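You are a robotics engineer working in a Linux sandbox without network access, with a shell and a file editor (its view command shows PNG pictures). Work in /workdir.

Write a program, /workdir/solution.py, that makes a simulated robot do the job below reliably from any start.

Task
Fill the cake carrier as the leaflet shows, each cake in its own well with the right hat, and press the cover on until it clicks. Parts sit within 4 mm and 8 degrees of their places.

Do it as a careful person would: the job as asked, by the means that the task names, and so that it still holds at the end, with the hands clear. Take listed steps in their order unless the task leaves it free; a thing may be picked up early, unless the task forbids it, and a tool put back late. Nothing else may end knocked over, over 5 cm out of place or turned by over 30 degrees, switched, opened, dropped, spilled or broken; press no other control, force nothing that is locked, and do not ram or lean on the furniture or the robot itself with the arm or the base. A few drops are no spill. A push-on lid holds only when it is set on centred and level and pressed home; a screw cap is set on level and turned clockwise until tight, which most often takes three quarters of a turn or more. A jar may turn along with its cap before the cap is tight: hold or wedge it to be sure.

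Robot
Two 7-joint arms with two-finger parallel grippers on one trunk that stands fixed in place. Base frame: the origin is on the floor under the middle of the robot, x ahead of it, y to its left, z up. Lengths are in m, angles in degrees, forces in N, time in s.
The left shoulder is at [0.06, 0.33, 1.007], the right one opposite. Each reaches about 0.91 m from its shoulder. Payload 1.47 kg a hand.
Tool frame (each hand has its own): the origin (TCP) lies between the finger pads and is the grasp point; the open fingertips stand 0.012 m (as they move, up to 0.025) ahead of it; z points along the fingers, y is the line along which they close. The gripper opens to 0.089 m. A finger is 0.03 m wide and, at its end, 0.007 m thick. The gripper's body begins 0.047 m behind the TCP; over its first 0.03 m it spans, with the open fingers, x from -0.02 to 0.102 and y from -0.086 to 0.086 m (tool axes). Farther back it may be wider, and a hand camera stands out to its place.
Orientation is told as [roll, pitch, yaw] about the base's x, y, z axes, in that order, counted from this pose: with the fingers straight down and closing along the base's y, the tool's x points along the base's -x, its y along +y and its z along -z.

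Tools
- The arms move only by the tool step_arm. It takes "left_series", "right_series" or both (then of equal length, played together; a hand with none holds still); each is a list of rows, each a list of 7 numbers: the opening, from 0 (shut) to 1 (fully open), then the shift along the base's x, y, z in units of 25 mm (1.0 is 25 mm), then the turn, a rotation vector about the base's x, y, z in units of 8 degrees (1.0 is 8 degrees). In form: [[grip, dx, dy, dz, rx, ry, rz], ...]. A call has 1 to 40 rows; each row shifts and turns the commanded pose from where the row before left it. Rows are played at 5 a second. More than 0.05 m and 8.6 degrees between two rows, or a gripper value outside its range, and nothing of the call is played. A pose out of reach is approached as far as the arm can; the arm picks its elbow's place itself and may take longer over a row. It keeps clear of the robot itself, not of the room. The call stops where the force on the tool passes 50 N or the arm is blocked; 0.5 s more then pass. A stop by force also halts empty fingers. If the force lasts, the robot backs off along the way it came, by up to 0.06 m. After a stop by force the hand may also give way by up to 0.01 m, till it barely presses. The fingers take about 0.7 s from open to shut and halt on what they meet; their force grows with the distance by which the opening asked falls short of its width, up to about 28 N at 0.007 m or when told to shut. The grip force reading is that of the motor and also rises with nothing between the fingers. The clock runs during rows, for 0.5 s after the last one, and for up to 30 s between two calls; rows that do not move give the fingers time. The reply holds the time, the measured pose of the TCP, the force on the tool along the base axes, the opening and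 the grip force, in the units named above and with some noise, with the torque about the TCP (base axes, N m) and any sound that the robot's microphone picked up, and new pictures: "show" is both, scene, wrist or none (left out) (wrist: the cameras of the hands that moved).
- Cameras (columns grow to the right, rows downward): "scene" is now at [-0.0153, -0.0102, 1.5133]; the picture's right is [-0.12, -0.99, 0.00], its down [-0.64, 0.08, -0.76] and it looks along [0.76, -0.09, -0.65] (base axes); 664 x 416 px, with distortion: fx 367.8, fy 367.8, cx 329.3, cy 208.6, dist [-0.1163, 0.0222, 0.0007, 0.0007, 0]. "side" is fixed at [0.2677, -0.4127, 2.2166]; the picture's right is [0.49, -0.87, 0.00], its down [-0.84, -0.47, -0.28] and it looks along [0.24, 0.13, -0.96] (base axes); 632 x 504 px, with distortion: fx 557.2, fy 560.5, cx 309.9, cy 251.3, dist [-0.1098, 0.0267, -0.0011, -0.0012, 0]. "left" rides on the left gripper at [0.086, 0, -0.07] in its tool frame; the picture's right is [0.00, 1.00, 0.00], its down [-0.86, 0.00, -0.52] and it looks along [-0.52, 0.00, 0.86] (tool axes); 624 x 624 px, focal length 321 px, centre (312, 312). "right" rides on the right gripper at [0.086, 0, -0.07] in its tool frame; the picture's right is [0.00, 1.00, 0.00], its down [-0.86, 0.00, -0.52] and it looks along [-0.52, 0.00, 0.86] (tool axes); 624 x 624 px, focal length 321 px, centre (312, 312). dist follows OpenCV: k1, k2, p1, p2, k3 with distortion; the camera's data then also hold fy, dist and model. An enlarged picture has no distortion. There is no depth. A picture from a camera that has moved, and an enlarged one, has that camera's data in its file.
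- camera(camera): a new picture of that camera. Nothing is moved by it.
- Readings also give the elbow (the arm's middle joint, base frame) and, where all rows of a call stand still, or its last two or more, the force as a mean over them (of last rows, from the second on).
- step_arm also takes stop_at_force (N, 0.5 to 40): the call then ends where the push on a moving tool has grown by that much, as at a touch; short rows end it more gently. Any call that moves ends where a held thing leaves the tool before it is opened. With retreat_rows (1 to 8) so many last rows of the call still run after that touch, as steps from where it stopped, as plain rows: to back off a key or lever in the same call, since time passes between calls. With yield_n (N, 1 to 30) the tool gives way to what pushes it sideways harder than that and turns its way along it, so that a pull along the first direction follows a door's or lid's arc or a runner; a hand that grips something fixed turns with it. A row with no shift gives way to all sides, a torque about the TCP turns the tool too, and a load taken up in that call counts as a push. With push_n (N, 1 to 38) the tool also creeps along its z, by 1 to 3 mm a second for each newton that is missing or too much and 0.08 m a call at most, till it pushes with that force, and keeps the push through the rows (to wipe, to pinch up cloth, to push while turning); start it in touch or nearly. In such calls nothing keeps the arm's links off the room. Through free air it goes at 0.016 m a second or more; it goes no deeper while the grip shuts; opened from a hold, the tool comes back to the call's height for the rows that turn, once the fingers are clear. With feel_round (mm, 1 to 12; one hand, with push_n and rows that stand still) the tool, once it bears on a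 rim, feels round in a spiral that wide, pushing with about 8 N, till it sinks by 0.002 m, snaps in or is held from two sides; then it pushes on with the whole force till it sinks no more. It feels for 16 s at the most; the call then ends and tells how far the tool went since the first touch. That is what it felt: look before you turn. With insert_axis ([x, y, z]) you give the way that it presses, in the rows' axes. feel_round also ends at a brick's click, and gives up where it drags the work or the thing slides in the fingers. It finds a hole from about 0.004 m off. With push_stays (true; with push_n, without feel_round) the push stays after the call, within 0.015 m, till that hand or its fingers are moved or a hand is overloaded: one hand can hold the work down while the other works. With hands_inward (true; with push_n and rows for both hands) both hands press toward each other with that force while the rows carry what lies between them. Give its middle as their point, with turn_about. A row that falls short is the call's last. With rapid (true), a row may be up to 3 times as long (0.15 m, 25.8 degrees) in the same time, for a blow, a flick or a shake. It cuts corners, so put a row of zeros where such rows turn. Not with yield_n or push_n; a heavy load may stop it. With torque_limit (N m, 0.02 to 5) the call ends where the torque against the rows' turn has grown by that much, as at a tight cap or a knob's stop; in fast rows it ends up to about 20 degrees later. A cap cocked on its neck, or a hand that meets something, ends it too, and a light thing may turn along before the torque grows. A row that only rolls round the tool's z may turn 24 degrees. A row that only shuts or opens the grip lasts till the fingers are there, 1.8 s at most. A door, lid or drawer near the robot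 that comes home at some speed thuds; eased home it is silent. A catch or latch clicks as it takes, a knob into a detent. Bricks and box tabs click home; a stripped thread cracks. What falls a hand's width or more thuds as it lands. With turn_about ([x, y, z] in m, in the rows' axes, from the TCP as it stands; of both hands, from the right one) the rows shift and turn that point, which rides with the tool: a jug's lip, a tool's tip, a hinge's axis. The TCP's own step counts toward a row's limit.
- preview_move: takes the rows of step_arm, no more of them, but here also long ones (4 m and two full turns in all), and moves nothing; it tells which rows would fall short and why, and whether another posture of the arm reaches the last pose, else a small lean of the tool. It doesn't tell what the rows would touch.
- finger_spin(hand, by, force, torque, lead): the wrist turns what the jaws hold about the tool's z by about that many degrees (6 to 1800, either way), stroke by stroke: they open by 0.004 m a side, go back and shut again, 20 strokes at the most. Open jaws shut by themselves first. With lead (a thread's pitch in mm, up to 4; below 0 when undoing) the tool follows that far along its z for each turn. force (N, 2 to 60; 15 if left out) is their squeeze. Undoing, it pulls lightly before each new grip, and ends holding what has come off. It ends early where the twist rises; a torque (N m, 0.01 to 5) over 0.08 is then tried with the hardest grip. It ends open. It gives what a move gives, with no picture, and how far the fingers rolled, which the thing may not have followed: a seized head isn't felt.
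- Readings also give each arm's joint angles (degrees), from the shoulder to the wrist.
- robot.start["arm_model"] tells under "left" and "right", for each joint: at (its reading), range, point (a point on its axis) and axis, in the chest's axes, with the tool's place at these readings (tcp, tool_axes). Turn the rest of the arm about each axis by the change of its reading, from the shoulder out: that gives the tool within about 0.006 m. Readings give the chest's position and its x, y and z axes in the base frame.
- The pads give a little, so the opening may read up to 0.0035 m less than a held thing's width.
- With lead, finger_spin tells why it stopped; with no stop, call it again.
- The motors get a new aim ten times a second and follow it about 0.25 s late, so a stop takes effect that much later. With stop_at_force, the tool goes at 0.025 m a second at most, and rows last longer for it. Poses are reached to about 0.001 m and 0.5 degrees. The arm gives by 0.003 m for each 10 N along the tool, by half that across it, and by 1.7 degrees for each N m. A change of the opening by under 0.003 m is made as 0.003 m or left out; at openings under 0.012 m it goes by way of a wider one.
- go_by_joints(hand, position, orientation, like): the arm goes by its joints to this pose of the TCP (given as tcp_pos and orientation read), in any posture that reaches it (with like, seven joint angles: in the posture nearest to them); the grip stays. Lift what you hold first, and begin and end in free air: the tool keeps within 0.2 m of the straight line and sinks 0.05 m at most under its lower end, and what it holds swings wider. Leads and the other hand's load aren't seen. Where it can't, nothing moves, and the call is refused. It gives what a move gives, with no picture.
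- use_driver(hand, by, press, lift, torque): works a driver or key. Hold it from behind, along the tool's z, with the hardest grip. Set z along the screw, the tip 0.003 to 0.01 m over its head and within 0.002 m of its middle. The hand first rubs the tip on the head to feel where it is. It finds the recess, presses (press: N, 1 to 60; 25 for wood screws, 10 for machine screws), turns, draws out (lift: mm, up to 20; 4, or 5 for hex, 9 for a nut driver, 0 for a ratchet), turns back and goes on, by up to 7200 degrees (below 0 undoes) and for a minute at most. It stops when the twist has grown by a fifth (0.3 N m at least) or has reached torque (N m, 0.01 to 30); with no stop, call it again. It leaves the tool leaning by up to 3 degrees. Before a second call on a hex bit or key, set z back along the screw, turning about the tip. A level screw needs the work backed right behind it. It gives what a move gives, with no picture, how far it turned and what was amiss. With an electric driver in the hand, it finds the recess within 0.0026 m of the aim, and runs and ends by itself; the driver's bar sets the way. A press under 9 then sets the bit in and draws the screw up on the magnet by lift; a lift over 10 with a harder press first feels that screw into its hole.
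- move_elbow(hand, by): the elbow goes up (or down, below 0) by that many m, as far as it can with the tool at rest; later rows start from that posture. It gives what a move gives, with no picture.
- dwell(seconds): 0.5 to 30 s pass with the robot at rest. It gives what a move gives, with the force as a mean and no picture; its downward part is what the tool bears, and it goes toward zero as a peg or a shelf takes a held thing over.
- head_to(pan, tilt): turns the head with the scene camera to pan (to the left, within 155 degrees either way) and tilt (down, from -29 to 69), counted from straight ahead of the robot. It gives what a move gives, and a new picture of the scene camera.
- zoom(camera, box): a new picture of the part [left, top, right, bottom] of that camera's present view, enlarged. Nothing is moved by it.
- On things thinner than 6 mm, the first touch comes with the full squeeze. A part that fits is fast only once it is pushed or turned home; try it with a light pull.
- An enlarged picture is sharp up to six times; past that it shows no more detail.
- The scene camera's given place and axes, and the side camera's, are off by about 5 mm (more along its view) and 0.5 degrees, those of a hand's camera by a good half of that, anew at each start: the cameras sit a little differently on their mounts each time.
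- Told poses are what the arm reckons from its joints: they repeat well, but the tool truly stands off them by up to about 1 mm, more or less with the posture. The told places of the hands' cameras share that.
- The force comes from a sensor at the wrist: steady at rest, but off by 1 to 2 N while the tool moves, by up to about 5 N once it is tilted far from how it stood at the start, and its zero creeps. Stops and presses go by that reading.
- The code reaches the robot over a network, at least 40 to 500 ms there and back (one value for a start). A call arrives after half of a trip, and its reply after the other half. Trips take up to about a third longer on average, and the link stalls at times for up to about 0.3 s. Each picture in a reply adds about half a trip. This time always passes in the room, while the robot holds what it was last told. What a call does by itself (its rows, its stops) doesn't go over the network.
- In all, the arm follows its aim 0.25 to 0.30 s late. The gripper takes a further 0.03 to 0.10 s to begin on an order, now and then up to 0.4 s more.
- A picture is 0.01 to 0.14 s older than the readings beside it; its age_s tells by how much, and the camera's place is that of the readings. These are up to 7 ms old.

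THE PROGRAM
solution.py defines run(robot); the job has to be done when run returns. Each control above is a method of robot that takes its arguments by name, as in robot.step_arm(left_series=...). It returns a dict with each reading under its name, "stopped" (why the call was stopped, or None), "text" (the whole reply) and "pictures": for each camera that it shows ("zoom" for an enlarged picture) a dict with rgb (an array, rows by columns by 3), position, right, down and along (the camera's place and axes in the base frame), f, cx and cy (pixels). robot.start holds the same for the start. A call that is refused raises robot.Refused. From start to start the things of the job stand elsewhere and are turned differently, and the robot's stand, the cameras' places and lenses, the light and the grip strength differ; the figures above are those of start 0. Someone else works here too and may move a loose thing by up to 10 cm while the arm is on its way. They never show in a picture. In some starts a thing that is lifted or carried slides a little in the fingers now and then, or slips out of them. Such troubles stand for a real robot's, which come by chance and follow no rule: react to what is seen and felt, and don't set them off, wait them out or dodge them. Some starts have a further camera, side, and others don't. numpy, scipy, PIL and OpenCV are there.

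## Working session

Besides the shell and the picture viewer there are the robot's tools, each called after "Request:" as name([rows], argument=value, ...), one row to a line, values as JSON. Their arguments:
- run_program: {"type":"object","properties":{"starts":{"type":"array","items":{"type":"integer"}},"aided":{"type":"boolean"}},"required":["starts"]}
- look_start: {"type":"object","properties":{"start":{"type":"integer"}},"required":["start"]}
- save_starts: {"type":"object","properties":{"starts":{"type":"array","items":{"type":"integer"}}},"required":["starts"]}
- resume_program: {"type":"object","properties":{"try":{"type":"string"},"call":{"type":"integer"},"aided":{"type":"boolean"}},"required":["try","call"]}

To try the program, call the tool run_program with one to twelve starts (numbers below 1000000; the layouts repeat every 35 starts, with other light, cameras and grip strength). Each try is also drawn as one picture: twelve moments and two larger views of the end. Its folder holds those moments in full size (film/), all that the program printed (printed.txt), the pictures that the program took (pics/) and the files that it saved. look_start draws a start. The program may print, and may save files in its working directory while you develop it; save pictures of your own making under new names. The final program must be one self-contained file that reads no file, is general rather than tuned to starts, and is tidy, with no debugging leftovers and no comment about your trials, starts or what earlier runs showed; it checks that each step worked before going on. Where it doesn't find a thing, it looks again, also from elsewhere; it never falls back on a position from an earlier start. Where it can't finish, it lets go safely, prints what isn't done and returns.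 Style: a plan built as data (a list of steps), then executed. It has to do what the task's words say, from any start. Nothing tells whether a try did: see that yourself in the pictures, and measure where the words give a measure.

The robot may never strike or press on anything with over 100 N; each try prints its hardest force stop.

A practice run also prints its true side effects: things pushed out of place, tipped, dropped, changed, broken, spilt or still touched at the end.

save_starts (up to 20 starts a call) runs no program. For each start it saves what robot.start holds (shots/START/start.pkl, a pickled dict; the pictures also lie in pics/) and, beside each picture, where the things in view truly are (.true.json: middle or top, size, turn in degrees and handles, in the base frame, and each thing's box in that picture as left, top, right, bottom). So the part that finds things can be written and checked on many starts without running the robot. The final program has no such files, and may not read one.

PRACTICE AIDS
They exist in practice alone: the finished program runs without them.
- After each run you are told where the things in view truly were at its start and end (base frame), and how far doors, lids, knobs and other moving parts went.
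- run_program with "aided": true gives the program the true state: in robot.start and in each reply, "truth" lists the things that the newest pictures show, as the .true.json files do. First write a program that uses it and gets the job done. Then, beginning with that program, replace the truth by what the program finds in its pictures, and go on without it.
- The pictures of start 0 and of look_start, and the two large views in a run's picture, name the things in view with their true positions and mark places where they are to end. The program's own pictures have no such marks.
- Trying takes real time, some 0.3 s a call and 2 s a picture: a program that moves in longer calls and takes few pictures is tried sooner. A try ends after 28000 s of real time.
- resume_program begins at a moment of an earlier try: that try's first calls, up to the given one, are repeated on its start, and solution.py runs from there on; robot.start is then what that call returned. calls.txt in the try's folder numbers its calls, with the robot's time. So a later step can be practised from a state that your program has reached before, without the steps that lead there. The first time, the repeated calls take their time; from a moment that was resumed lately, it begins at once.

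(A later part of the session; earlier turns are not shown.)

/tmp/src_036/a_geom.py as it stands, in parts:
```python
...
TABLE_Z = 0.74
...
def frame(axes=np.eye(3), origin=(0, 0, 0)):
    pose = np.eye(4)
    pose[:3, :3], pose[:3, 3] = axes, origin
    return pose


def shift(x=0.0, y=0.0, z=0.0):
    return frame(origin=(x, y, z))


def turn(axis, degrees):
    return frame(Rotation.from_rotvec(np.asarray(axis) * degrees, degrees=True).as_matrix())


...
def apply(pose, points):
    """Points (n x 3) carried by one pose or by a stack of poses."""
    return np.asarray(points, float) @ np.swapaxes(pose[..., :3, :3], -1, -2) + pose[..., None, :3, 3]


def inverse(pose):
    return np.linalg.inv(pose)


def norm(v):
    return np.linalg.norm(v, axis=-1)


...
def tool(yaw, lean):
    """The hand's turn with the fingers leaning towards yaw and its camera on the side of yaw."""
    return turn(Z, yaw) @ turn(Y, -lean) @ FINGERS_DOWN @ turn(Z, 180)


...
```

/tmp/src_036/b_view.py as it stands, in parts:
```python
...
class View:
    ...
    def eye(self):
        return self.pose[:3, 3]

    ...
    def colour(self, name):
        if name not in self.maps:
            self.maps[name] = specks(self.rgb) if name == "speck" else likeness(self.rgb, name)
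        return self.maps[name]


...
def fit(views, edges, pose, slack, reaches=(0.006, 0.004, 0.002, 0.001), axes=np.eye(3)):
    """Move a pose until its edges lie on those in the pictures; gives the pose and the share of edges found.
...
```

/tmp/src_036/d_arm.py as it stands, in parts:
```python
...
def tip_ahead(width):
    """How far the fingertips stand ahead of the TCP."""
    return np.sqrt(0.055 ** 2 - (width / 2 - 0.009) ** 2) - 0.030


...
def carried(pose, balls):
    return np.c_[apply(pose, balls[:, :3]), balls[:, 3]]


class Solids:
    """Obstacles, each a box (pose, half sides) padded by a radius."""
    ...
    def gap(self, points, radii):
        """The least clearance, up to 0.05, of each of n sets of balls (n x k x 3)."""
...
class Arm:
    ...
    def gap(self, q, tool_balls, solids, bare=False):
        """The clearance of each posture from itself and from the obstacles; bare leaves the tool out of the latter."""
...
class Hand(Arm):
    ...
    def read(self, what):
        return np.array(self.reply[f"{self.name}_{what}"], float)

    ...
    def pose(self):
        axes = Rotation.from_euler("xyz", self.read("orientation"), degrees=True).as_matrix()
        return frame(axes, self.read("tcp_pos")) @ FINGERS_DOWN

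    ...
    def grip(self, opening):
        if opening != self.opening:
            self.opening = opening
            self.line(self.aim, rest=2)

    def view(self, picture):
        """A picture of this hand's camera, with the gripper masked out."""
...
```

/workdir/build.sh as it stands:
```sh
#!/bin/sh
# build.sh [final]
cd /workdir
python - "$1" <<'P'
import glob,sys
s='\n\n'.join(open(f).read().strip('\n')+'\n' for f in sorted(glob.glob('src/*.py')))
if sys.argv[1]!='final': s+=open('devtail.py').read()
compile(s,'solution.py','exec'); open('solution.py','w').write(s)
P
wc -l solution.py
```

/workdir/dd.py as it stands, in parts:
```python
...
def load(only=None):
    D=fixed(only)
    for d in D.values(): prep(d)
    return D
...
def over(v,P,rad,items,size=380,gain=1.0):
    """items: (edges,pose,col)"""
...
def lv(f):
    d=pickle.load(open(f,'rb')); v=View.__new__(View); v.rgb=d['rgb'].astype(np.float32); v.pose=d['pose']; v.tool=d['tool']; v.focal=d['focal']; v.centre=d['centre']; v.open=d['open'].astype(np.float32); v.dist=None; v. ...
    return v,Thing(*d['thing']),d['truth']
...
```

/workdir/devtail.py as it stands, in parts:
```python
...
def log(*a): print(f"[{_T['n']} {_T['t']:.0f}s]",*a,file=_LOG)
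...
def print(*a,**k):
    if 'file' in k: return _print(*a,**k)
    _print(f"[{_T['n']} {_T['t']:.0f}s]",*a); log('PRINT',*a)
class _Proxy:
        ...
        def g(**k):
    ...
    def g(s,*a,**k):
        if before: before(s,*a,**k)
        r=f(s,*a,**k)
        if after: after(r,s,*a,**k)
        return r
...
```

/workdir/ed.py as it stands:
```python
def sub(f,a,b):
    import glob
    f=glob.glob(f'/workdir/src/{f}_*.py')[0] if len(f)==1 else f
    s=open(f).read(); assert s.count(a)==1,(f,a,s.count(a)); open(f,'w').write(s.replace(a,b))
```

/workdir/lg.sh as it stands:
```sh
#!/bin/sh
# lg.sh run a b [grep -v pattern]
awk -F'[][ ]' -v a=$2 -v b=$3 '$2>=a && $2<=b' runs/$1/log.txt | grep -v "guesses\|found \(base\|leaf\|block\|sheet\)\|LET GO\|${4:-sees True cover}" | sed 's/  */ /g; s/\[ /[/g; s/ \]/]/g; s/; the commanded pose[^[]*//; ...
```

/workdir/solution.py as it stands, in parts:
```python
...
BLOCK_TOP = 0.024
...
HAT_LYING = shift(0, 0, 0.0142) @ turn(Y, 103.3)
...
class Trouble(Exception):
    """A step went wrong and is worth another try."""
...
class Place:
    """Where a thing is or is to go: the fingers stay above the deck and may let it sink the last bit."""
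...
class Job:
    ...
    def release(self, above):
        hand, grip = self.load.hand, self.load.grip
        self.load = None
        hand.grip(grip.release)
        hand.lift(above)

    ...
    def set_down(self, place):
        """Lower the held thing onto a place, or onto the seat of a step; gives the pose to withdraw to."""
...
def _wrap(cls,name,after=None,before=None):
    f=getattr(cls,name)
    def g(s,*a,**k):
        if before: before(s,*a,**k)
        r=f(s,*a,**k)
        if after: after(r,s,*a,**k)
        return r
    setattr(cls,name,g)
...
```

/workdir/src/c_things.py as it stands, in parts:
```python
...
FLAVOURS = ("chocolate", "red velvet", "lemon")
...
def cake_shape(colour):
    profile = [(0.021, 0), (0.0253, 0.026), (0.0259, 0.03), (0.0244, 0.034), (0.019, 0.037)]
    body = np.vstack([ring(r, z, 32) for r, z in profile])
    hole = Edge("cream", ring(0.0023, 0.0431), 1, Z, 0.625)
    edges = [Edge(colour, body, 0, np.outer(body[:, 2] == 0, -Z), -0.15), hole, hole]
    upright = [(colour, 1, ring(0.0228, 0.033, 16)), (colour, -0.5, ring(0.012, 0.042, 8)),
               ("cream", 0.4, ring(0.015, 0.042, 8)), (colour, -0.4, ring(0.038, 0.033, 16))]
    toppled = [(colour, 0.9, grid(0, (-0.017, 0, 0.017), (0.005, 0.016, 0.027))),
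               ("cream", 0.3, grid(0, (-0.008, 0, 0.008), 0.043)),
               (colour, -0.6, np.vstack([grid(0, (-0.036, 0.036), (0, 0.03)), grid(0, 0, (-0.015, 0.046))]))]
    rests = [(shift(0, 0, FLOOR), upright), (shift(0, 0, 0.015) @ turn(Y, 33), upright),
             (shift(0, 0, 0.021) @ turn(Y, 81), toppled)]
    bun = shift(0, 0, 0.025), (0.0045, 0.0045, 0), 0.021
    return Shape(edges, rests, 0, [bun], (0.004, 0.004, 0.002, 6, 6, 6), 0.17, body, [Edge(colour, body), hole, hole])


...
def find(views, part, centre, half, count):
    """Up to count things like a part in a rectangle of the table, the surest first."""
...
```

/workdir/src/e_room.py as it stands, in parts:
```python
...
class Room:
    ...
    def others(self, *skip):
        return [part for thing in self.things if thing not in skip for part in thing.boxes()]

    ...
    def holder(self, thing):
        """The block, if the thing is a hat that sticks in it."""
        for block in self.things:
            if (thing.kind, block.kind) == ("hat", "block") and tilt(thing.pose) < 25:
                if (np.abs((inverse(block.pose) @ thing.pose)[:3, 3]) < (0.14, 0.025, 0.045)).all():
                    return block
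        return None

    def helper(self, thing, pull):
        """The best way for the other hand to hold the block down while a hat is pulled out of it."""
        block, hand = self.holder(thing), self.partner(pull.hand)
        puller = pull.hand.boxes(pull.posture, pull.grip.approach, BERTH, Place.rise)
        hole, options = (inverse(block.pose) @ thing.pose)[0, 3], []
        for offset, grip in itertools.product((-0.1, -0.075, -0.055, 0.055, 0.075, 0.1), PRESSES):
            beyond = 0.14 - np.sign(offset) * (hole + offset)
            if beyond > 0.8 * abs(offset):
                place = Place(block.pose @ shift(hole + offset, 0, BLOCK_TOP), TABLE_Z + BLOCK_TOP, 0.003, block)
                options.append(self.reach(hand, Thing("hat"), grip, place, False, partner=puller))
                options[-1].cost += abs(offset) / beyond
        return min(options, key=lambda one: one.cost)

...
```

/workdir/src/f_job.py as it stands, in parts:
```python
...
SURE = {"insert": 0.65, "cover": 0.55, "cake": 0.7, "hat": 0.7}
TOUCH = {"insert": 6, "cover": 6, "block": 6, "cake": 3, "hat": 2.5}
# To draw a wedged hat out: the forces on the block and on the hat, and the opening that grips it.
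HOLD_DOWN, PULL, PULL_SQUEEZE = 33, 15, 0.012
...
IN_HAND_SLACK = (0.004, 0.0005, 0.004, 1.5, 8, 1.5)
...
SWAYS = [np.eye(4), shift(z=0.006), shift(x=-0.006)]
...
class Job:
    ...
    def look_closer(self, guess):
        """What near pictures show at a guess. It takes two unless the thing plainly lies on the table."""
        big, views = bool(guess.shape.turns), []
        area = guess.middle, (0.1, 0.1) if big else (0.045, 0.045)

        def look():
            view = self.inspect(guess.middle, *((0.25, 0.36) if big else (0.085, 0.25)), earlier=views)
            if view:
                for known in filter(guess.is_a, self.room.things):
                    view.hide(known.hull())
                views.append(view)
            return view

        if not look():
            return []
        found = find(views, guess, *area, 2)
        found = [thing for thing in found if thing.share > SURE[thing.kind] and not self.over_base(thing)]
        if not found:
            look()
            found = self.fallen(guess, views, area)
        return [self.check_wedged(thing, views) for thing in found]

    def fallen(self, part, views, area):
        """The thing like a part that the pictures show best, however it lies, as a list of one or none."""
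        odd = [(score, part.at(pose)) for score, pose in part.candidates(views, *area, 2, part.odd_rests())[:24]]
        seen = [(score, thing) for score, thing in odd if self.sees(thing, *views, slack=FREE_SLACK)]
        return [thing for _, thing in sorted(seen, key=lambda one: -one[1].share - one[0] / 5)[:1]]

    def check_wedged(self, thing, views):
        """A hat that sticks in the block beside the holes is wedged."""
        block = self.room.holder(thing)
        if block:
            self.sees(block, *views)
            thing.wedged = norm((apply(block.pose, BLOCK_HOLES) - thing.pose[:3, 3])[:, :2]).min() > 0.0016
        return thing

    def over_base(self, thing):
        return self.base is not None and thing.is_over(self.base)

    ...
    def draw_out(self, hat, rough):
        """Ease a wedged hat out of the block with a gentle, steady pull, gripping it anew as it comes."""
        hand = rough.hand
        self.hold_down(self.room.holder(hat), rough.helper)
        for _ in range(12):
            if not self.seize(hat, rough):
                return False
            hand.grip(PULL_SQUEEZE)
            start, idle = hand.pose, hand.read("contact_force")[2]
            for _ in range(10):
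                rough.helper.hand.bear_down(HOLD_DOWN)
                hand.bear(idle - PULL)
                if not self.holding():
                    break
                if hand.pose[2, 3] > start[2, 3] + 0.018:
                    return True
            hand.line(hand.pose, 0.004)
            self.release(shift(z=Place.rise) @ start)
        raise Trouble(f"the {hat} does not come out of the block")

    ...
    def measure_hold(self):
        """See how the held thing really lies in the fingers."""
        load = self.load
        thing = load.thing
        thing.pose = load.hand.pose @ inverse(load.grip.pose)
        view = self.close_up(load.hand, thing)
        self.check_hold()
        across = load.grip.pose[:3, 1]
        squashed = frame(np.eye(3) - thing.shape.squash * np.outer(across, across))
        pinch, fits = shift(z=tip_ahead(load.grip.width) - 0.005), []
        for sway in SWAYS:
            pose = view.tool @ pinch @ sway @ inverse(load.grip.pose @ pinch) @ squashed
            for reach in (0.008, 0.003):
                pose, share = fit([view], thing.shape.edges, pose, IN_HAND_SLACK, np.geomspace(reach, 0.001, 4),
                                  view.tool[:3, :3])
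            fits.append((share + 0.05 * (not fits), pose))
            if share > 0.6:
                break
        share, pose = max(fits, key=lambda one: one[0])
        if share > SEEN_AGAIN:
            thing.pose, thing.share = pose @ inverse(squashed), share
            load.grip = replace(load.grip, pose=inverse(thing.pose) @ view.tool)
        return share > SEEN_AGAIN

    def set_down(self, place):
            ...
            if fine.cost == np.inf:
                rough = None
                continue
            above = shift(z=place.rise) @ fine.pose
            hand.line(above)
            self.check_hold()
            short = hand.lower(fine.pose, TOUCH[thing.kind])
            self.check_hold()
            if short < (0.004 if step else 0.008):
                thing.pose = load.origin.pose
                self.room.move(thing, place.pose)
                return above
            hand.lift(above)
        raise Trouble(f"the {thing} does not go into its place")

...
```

View /workdir/pics/m.png

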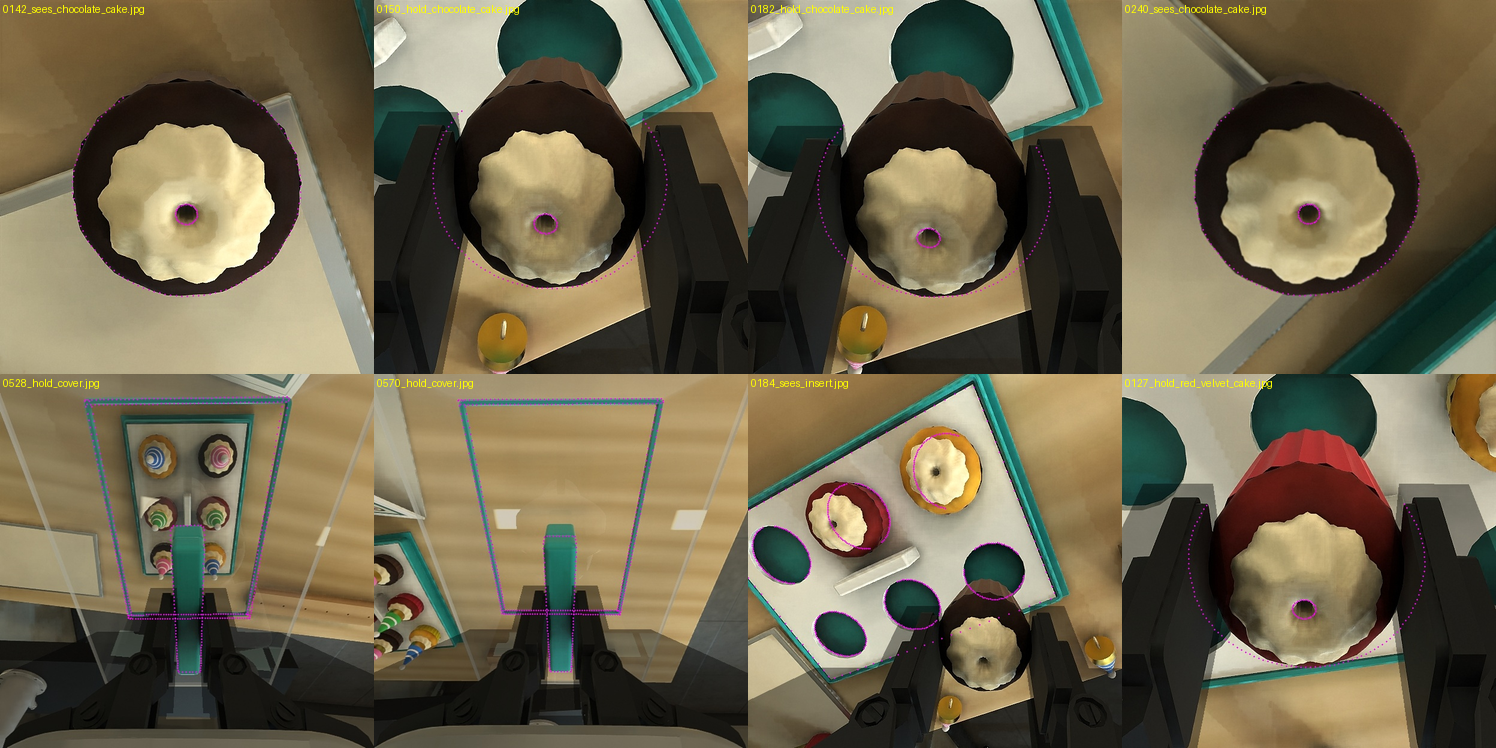

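```bash
cd /workdir && sed -n 1,53p dd.py | grep -n "def " ; grep -n "def lv" -A8 dd.py; cat > a.py <<'P'
from dd import *
import re
from collections import defaultdict
for d in sorted(glob.glob('runs/03[79]_start*')):
    L=open(d+'/log.txt').read(); cal={m[1]:m[2] for m in re.finditer(r'calib (\w+) (\[.*?\])',L)}
    R=defaultdict(lambda:defaultdict(list))
    for f in sorted(glob.glob(d+'/v/*sees_insert.pkl')+glob.glob(d+'/v/*_hold_*.pkl')):
        v,th,T=lv(f); key=tuple(((inverse(v.tool)@v.pose)[:3,3]*1000).round(0))
        if 'sees' in f:
            z0=TABLE_Z+(.004 if th.pose[2,3]>TABLE_Z+.002 else 0)
            p,s=fit([v],th.shape.edges,th.pose,(.004,.004,.01,1,1,2))
            R[key]['ins'].append((p[2,3]-z0)*1000)
        elif th.kind in('cake','hat'):
            c=apply(th.pose,[[0,0,.023 if th.kind=='cake' else .016]])[0]; t=min(T,key=lambda t:norm(c-t['centre']))
            R[key][th.kind].append((c-t['centre'])@v.tool[:3,:3]*1000)
    print(d[5:],cal)
    for k,r in R.items(): print('   ',np.array(k),*[f"{n} {np.median(x,0).round(1)} ({len(x)})" for n,x in sorted(r.items())])
P
python a.py | sed 's/  */ /g'
```

```text
6:def pads(w,P=(0.0072,0.015,0.0015,0)):
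11:def View2(pic,g,c=np.eye(4)):
13:def cal(d,hand,tags=('insert','base','hat','cover','cake','s0','s1','s2','s3')):
18:def prep(d,bias=(-.00125,0,.00205)):
28:def load(only=None):
32:def tpose(t): return planar(*t['centre'][:2],t['yaw'],t['centre'][2]-t['size'][2]/2)
33:def views(d,*tags): return [x['v'] for x in d['shots'] if x['tag'] in tags]
34:def truths(d,name): return [t for t in d['truth'] if name in t['name']]
35:def over(v,P,rad,items,size=380,gain=1.0):
46:def each(L=SURVEYS):
48:def lv(f):
53:    def __init__(s,start): s.start=start
48:def lv(f):
49-    d=pickle.load(open(f,'rb')); v=View.__new__(View); v.rgb=d['rgb'].astype(np.float32); v.pose=d['pose']; v.tool=d['tool']; v.focal=d['focal']; v.centre=d['centre']; v.open=d['open'].astype(np.float32); v.dist=None; v.maps={}
50-    return v,Thing(*d['thing']),d['truth']
51-class FakeRobot:
52-    class Refused(Exception): pass
53-    def __init__(s,start): s.start=start
54-def state(f):
55-    d=pickle.load(open(f,'rb')); st=d['start'] or pickle.load(open(sorted(glob.glob(os.path.dirname(f)+'/*insert.pkl'))[0],'rb'))['start']
56-    job=Job(FakeRobot(st)); job.room.table=d['table']; job.room.things=[Thing(*t) for t in d['things']]; job.room.found={'cover','leaflet'}; job.base=next(t for t in job.room.things if t.kind=='base')
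037_start10 {'left': '[ 4. 1.9 -3.4]', 'right': '[ 2. 2. -6.7]'}
 [ 91. 2. -75.] cake [ 0.9 -0.1 -1.2] (6) hat [ 0.2 0.2 -0.4] (3) ins -0.8 (9)
 [ 87. 2. -77.] hat [ 1.3 -0.3 0.1] (8)
037_start12 {'left': '[-2.2 -0.1 3.7]', 'right': '[ 3.3 0.1 -0.1]'}
 [ 85. -1. -68.] cake [ 0.4 -0.1 -0.3] (6) hat [ 0.1 -0.1 0.4] (1) ins -1.5 (8)
 [ 88. -0. -71.] hat [-0.2 0.6 0.6] (3) ins -0.7 (4)
037_start15 {'left': '[-0.5 -3.7 -1. ]', 'right': '[ 6.2 -0.9 -1.3]'}
 [ 91. -1. -72.] cake [-0.2 0.6 -1.5] (3) hat [-0.5 0.4 0. ] (11) ins -0.8 (5)
 [ 87. -4. -72.] cake [-0.3 0.9 -1.2] (3) ins -0.0 (5)
037_start18 {'left': '[ 0.3 -2.1 3.8]', 'right': '[ 5.2 4.5 -4.5]'}
 [ 88. -2. -68.] cake [ 2.2 0.1 -1.8] (6) hat [-0.3 0.3 1.2] (2) ins -1.2 (8)
 [ 91. 4. -75.] hat [-0.2 0.7 0.4] (6) ins -0.3 (1)
037_start2 {'left': '[-3.3 -0.7 2.4]', 'right': '[ 2.6 3.6 -7.1]'}
 [ 88. 3. -77.] cake [ 0.9 -0.6 -2.6] (3) hat [-0.2 -0.7 -0.7] (10) ins -0.2 (6)
 [ 84. -1. -69.] cake [ 0. -0.4 -0.9] (3) hat [-1.3 -0.1 -0.2] (2) ins -1.4 (3)
037_start3 {'left': '[-3.5 1.1 6.2]', 'right': '[0.3 2.9 3.8]'}
 [ 84. 1. -65.] cake [ 1. 0.3 -0.6] (4) hat [-0.6 -0.3 0.7] (2) ins -1.2 (6)
 [ 85. 3. -67.] cake [ 1.4 0.6 -0.8] (2) hat [0.2 0.6 0.6] (7) ins -1.1 (4)
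037_start6 {'left': '[ 1.6 -2.1 2.7]', 'right': '[ 4.2 0. -0.3]'}
 [ 89. -0. -71.] cake [ 1.3 0.5 -1.1] (3) hat [-0.3 0.3 0.8] (7) ins -0.7 (3)
 [ 89. -2. -69.] cake [ 0.4 0. -1.7] (3) hat [0. 0.6 0.6] (3) ins -0.4 (6)
037_start7 {'left': '[-1.5 -1.6 -1.8]', 'right': '[2.8 6. 1.1]'}
 [ 86. -2. -73.] cake [-0.3 0.1 0.6] (6) hat [-1.3 0.1 0.8] (3) ins -1.7 (8)
 [ 88. 5. -69.] hat [-0.1 0.4 0.5] (7) ins -0.8 (1)
039_start20 {'left': '[ 5.3 1.5 -3.6]', 'right': '[ 2.5 -0.4 -0.1]'}
 [ 93. 1. -75.] cake [ 1.6 0.1 -2.2] (6) hat [ 0.1 0.6 -0. ] (1) ins -0.3 (8)
 [ 88. -1. -70.] hat [-0. 0.3 -0.3] (4) ins 0.1 (5)
039_start21 {'left': '[-2.8 1.5 -1.9]', 'right': '[ 0.4 3.3 -1.9]'}
 [ 85. 1. -73.] cake [ 1.1 -0.4 -2.7] (5) hat [-0.2 -0.8 0.7] (3) ins 0.4 (7)
 [ 85. 3. -72.] cake [-0.6 1.2 -1.3] (1) hat [-0.2 0.8 -0.1] (7) ins -0.4 (3)
039_start22 {'left': '[-0.9 1.6 -3.2]', 'right': '[ 2.6 0.8 -0.8]'}
 [ 86. 1. -74.] cake [ 2.2 0.1 -1.6] (5) hat [0.7 0.3 0.1] (1) ins -0.2 (7)
 [ 88. 0. -71.] cake [-0.6 0.7 -0.8] (2) hat [-0.1 0.3 0.7] (10) ins -0.1 (6)
039_start23 {'left': '[-3. 0.6 -0.3]', 'right': '[0.1 0.4 3. ]'}
 [ 85. -0. -72.] cake [ 1.1 0.3 -1. ] (6) hat [-0.8 0.3 0.3] (1) ins -1.1 (8)
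 [ 85. -0. -67.] hat [-0.2 0.3 -0.5] (8) ins -0.2 (1)
039_start24 {'left': '[-2. 3.7 5.9]', 'right': '[ 3.9 -0.9 0.2]'}
 [ 86. 3. -66.] cake [ 3.1 0.6 -4.2] (16) hat [ 2.1 0.9 -0.6] (2) ins 1.2 (17)
 [ 89. -1. -70.] cake [ 0.5 -0.8 -0.9] (1) hat [-0.1 0.1 0.9] (5) ins 0.1 (3)
```

```bash
cd /workdir && cat > a.py <<'P'
from dd import *
D=[]
for f in sorted(glob.glob('runs/03[79]_start*/v/*_hold_*cake.pkl')):
    if 'start24' in f: continue
    v,th,T=lv(f); c=apply(th.pose,[[0,0,.023]])[0]; t=min(T,key=lambda t:norm(c-t['centre'])); v.colour(th.colour); D.append((f,np.array(t['centre'])))
    
cfg=[(.17,0,0),(.17,.02,0),(.17,0,.02),(.17,.02,.02),(.15,0,0),(.19,0,0),(.13,0,0),(.17,.04,0)]
R={c:[] for c in cfg}
for f,tc in D:
    v,th,T=lv(f); p0=shift(*(tc-apply(th.pose,[[0,0,.023]])[0]))@th.pose
    a=(inverse(p0)@v.tool)[:3,1]; b=np.cross(a,Z)
    for c in cfg:
        S=frame(np.eye(3)-c[0]*np.outer(a,a)+c[1]*np.outer(b,b)+c[2]*np.outer(Z,Z)); S=shift(z=.023)@S@shift(z=-.023); p=p0@S
        for r in(.008,.003): p,s=fit([v],th.shape.edges,p,IN_HAND_SLACK,np.geomspace(r,.001,4),v.tool[:3,:3])
        R[c].append([s*100,*((apply(p,[[0,0,.023]])[0]-tc)@v.tool[:3,:3]*1000),FLAVOURS.index(th.colour)])
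for c in cfg:
    x=np.array(R[c]); print(c,'mean',x[:,:4].mean(0).round(1),'sd',x[:,:4].std(0).round(1),'by flavour',[x[x[:,4]==k][:,[0,3]].mean(0).round(1).tolist() for k in range(3)])
P
python a.py
```

```text
(0.17, 0, 0) mean [73.7  0.8  0.1 -1.2] sd [7.7 1.  0.4 0.9] by flavour [[74.6, -1.3], [72.6, -1.1], [74.0, -1.2]]
(0.17, 0.02, 0) mean [73.1  0.5  0.1 -0.8] sd [7.8 1.  0.4 0.9] by flavour [[74.6, -0.8], [71.0, -0.7], [73.8, -0.7]]
(0.17, 0, 0.02) mean [73.4  0.7  0.1 -0.9] sd [7.9 1.  0.4 0.9] by flavour [[74.4, -1.0], [71.5, -0.8], [74.3, -0.9]]
(0.17, 0.02, 0.02) mean [73.   0.4  0.1 -0.4] sd [7.8 1.  0.4 0.9] by flavour [[74.6, -0.5], [71.5, -0.4], [72.9, -0.4]]
(0.15, 0, 0) mean [73.8 -0.9  0.1  0.1] sd [7.5 1.1 0.4 0.9] by flavour [[74.8, 0.1], [71.5, 0.3], [75.0, 0.1]]
(0.19, 0, 0) mean [72.9  2.4  0.1 -2.5] sd [7.9 1.  0.4 0.9] by flavour [[74.0, -2.6], [71.3, -2.5], [73.3, -2.5]]
(0.13, 0, 0) mean [73.  -2.5  0.1  1.5] sd [8.3 1.2 0.4 1. ] by flavour [[73.8, 1.4], [70.7, 1.6], [74.5, 1.4]]
(0.17, 0.04, 0) mean [72.3  0.1  0.1 -0.2] sd [8.2 1.1 0.4 1. ] by flavour [[73.6, -0.3], [70.9, -0.2], [72.3, -0.1]]
```

```bash
cd /workdir && cat > b2.py <<'P'
from dd import *
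for f in sorted(glob.glob('runs/039_start22/v/*_hold_cover.pkl'))[:3]:
    v,th,T=lv(f); t=[t for t in T if 'cover' in t['name']][0]; g=inverse(th.pose)@v.tool
    pinch=shift(z=tip_ahead(.016)-.005); out=[]
    for sway in SWAYS[:11]+[turn(Y,3),turn(Y,-3),turn(Z,2),turn(Z,-2)]:
        p=v.tool@pinch@sway@inverse(g@pinch)
        for r in(.008,.003): p,s=fit([v],th.shape.edges,p,IN_HAND_SLACK,np.geomspace(r,.001,4),v.tool[:3,:3])
        out.append(f"{s:.2f}/{norm(apply(p,[[0,0,.071]])[0]-t['centre'])*1000:.1f}")
    print(f[-20:],*out)
P
python b2.py; cat runs/0[23]*/log.txt | grep -o "hold True \(cover\|insert\) q[0-9.]*" | awk '{print $3, substr($4,2,3)}' | sort | uniq -c | tr '\n' ';'; cat runs/03[79]*/log.txt | grep -o "hold True .* \(hat\|cake\) q[0-9.]*" | awk '{print $(NF-1), substr($NF,2,3)}' | sort | uniq -c | tr '\n' ';'
```

```text
/0528_hold_cover.pkl 0.57/4.4 0.61/3.9 0.60/4.0 0.31/8.4 0.34/8.8 0.57/6.9 0.35/1.5 0.35/13.7 0.33/13.8 0.57/6.9 0.39/2.3 0.59/4.0 0.35/1.5 0.61/3.9 0.60/4.0
/0536_hold_cover.pkl 0.63/3.3 0.59/4.2 0.60/4.1 0.35/8.6 0.32/8.9 0.57/7.4 0.33/2.9 0.39/13.5 0.34/13.5 0.57/7.4 0.55/5.4 0.57/7.4 0.60/3.6 0.59/4.2 0.59/4.3
/0544_hold_cover.pkl 0.61/3.3 0.60/4.1 0.59/4.2 0.32/8.1 0.33/8.6 0.56/6.9 0.37/2.6 0.38/12.9 0.37/13.5 0.56/6.9 0.37/2.6 0.56/6.8 0.37/2.6 0.57/4.1 0.59/4.1
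      6 cover 0.6;      6 cover 0.7;      9 cover 0.8;     39 cover 0.9;      3 cover 1.0;      3 insert 0.8;     34 insert 0.9;     27 insert 1.0;      4 cake 0.5;      6 cake 0.6;     42 cake 0.7;     32 cake 0.8;      6 cake 0.9;      1 hat 0.4;     12 hat 0.6;      6 hat 0.7;     27 hat 0.8;     65 hat 0.9;      6 hat 1.0;
```

```bash
cd /workdir && cat > b2.py <<'P'
from dd import *
v,th,T=lv('runs/039_start22/v/0528_hold_cover.pkl'); v2,th2,_=lv('runs/039_start22/v/0570_hold_cover.pkl')
p0=v.tool@inverse(v2.tool)@th2.pose
for reaches in ([np.geomspace(.003,.001,4)],[np.geomspace(r,.001,4) for r in(.008,.003)]):
    p=p0
    for r in reaches: p,s=fit([v],th.shape.edges,p,IN_HAND_SLACK,r,v.tool[:3,:3])
    print(s,(p-p0)[:3,3]*1000,Rotation.from_matrix((inverse(p0)@p)[:3,:3]).as_rotvec(degrees=True))
print(v.rgb.shape,v.focal)
ims=[over(v,th.middle,.12,[(th.shape.edges,q,(255,0,255))],620) for q in(th.pose,p0)]
cv2.imwrite('pics/m.png',np.hstack(ims)[:,:,::-1])
P
python b2.py; W=200 ./lg.sh 039_start22 514 529 "sees True \(insert\|.* cake\|.* hat\)"
```

```text
0.7883720930232558 [-0.0025  0.532   0.0618] [ 0.265  -0.476  -0.0288]
0.6045977011494252 [1.2233 0.5115 0.5111] [0.3045 2.0716 0.4601]
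(624, 624, 3) [338.4 338.4]
[519] sees True cover q0.82 at [0.712 -0.466 0.812] tilt 0 err [0.7 -1.1 0.6] ttilt 0 dyaw -0.3
[522] lower short 0.0 xy [-0.1 -0.3] ang 0.1 F [0.3 0.4 0.5] w 0.0463
[524] MOVED clear carrier cover [0.711, -0.466, 0.811] [0.711, -0.466, 0.891]
[525] MOVED clear carrier cover [0.711, -0.466, 0.891] [0.629, -0.418, 0.93]
[526] MOVED clear carrier cover [0.629, -0.418, 0.93] [0.587, -0.134, 0.929]
[528] hold True cover q0.66 at [0.592 -0.136 0.93] tilt 2 err [3.7 -0.1 1.4] ttilt 0 dyaw 0.3 shift [3.4 0.1 -0.4] [0.1 -2.2 -0.7] w 0.016 28.2
```

View /workdir/pics/m.png

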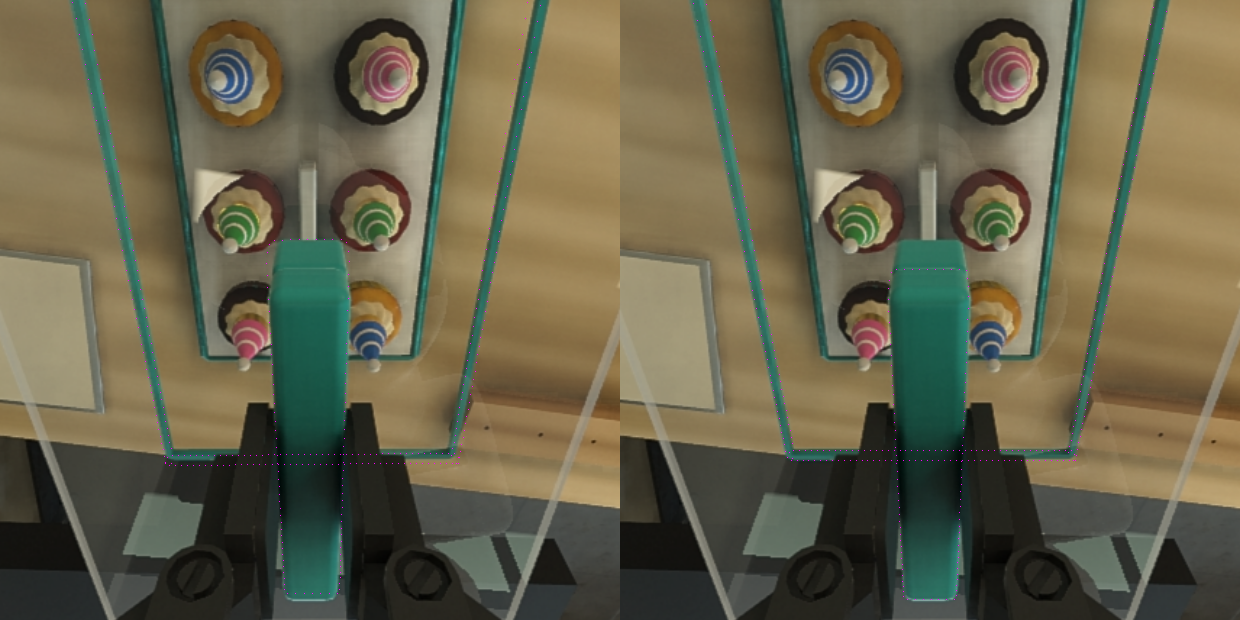

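```bash
cd /workdir && cp -r src /tmp/src_039 && python - <<'P'
from ed import sub
sub('c','6, 6, 6), 0.17, body,','6, 6, 6), 0.157, body,')
sub('f','''        for sway in SWAYS:
            pose = view.tool @ pinch @ sway @ inverse(load.grip.pose @ pinch) @ squashed
            for reach in (0.008, 0.003):
                pose, share = fit([view], thing.shape.edges, pose, IN_HAND_SLACK, np.geomspace(reach, 0.001, 4),
                                  view.tool[:3, :3])
            fits.append((share + 0.05 * (not fits), pose))
            if share > 0.6:
                break
        share, pose = max(fits, key=lambda one: one[0])
''','''        for sway in SWAYS:
            for first_reach in (0.003, 0.008):
                pose = view.tool @ pinch @ sway @ inverse(load.grip.pose @ pinch) @ squashed
                for reach in (first_reach, 0.003):
                    pose, share = fit([view], thing.shape.edges, pose, IN_HAND_SLACK, np.geomspace(reach, 0.001, 4),
                                      view.tool[:3, :3])
                fits.append((share + 0.05 * (sway is SWAYS[0]), pose))
            share, pose = max(fits, key=lambda one: one[0])
            if share > 0.65:
                break
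''')
sub('f','''TOUCH = {"insert": 6, "cover": 6, "block": 6, "cake": 3, "hat": 2.5}
''','''# The force that counts as a touch, and how far above its seat a part that has gone in may meet that.
TOUCH = {"insert": 6, "cover": 6, "block": 6, "cake": 3, "hat": 2.5}
ENTERED = {"insert": 0.004, "cover": 0.007, "cake": 0.009, "hat": 0.004}
''')
sub('f','if short < (0.004 if step else 0.008):','if short < (ENTERED[thing.kind] if step else 0.009):')
sub('f','''            start, idle = hand.pose, hand.read("contact_force")[2]
''','''            start, idle = hand.pose, hand.read("contact_force")[2]
            rough = replace(rough, pose=start)
''')
sub('f','''        found = find(views, guess, *area, 2)
        found = [thing for thing in found if thing.share > SURE[thing.kind] and not self.over_base(thing)]
        if not found:
            look()
            found = self.fallen(guess, views, area)
        return [self.check_wedged(thing, views) for thing in found]
''','''        found = find(views, guess, *area, 2)
        found = [thing for thing in found if thing.share > SURE[thing.kind] and not self.over_base(thing)]
        if not found or any(map(self.room.perched, found)):
            look()
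            found = self.fallen(guess, views, area) + found
        return [self.check_wedged(thing, views) for thing in found]
''')
sub('e','''    def helper(self, thing, pull):
''','''    def perched(self, thing):
        """Whether a loose cake or hat is so near to something else that it may well lie on that."""
        if not thing.colour or self.holder(thing):
            return False
        balls = carried(thing.pose, thing.balls())
        return Solids(self.others(thing)).gap(balls[None, :, :3], balls[:, 3])[0] < 0.003

    def helper(self, thing, pull):
''')
P
./build.sh; cat inject.py
```

```text
2039 solution.py

# ---- dev injection
_SIG={0: [0.3814, 0.0883, 1.0654, 0.442, -0.3195, 1.021], 1: [0.4464, 0.1222, 1.0505, 0.4201, -0.1947, 1.0515], 2: [0.3896, 0.0447, 1.0848, 0.4047, -0.3029, 1.0755], 3: [0.3707, 0.1256, 1.0729, 0.4712, -0.2909, 0.9826], 4: [0.4865, 0.2312, 0.998, 0.3676, -0.1352, 1.0844], 5: [0.3791, 0.0988, 1.0655, 0.5492, -0.2844, 0.9835], 6: [0.3843, 0.0744, 1.0632, 0.4795, -0.3659, 0.99], 7: [0.4189, 0.1967, 1.0598, 0.443, -0.1342, 1.0484], 8: [0.3815, 0.0889, 1.0778, 0.4034, -0.227, 1.0348], 9: [0.4402, 0.1425, 1.0633, 0.34, -0.6164, 1.0832], 10: [0.434, 0.2277, 0.9937, 0.3621, -0.1488, 1.0842], 11: [0.4243, 0.1847, 1.0784, 0.4659, -0.2013, 0.9759], 12: [0.4493, 0.2884, 0.9834, 0.4932, -0.1088, 1.0085], 13: [0.4493, 0.1108, 0.9865, 0.4609, -0.3461, 1.0324], 14: [0.4514, 0.1028, 0.9777, 0.443, -0.2522, 1.0364], 15: [0.5845, 0.2089, 0.9835, 0.4352, -0.2285, 1.0139], 16: [0.4302, 0.1703, 1.0396, 0.4248, -0.1834, 1.0015], 17: [0.4569, 0.0741, 1.0146, 0.3723, -0.2747, 1.0717], 18: [0.4874, 0.3527, 1.0606, 0.458, -0.0689, 1.0224], 19: [0.449, 0.1121, 1.0049, 0.4277, -0.2772, 1.0122]}
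_DROPS={0:[('cake',3,.02,.02,0),('hat',2,.03,0,0),('cover',1,0,0,-.09)],
1:[('insert',1,.03,.02,0),('hat',4,0,0,0)],
2:[('cake',6,.04,.03,0),('hat',1,-.02,-.02,.02)],
3:[('insert',1,.004,0,0),('cake',1,-.038,0,0),('hat',6,.03,.03,0)],
4:[('cake',5,.01,0,0),('hat',3,0,-.04,0),('cover',1,.01,.01,0)],
7:[('cake',2,-.03,.04,.03),('hat',5,.02,0,0),('cover',1,.03,-.04,0)],
9:[('hat',1,0,0,0)],
12:[('insert',1,-.05,.06,.02),('cake',4,.02,0,0),('hat',2,-.03,-.03,0)],
13:[('hat',1,-.03,-.01,0),('hat',3,-.01,-.03,0),('hat',5,.02,.02,0)]}
_SKEW={5:(7,7.9),9:(8.3,99)}
_C={}
def _ch(r,s,hand,host):
    k=s.load.thing.kind; _C[k]=_C.get(k,0)+1
    for kind,n,*d in _DROPS.get(_T['s'],[]):
        if (kind,n)==(k,_C[k]):
            log('INJECT DROP',s.load.thing,d); o=hand.opening
            hand.line(shift(*d)@hand.aim,.005,rest=1); hand.grip(min(s.load.grip.release+.01,FULL_WIDTH)); hand.line(shift(z=max(-d[2],0)+.02)@hand.aim); hand.grip(o); s.check_hold()
_wrap(Job,'check_host',_ch)
_run2=run
def run(robot):
    x=np.r_[robot.start['left_tcp_pos'],robot.start['right_tcp_pos']]; s=min(_SIG,key=lambda s:norm(x-_SIG[s]))
    _T['s']=s if norm(x-_SIG[s])<.003 else None
    if _T['s'] in _SKEW:
        a,b=_SKEW[s]; f=Room.picks
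        def picks(r,th,dearest=AWKWARD):
            P=f(r,th,dearest)
            if th.kind=='cover' and not _T.get('skewed'): P=[p for p in P if a<=p.grip.cost<=b]
            return P
        Room.picks=picks
        _wrap(Job,'release',None,lambda j,a:j.load.thing.kind=='cover' and _T.update(skewed=1))
    _run2(robot)
```

```bash
cd /workdir && python - <<'P'
from ed import sub
sub('f','''        if not found or any(map(self.room.perched, found)):
            look()
            found = self.fallen(guess, views, area) + found
''','''        perched = list(filter(self.room.perched, found))
        if perched or not found:
            look()
            found = [thing for thing in found if thing not in perched] + (self.fallen(guess, views, area) or perched)
''')
P
cat > inject2.py <<'P'

# ---- dev injection: first hat with a lying grip is laid on the block
def _pk_after(r,s,th,goal):
    if th.kind=='hat' and not _T.get('inj'):
        b=[t for t in s.room.things if t.kind=='block']
        for x,yaw in itertools.product((0,.05,-.05),(0,180,30,150,210,330,60,120)) if b else ():
            P=Place(b[0].pose@shift(x,0,BLOCK_TOP)@turn(Z,yaw)@shift(-.012)@HAT_LYING,TABLE_Z+BLOCK_TOP,.008,b[0])
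            if s.room.reach(s.load.hand,th,s.load.grip,P,True).cost<np.inf:
                _T['inj']=1; log('INJECT on block',th); s.release(s.set_down(P)); raise Trouble('injected')
_wrap(Job,'pick',_pk_after)
P
./build.sh; cat inject2.py >> solution.py
```

```text
2040 solution.py
```

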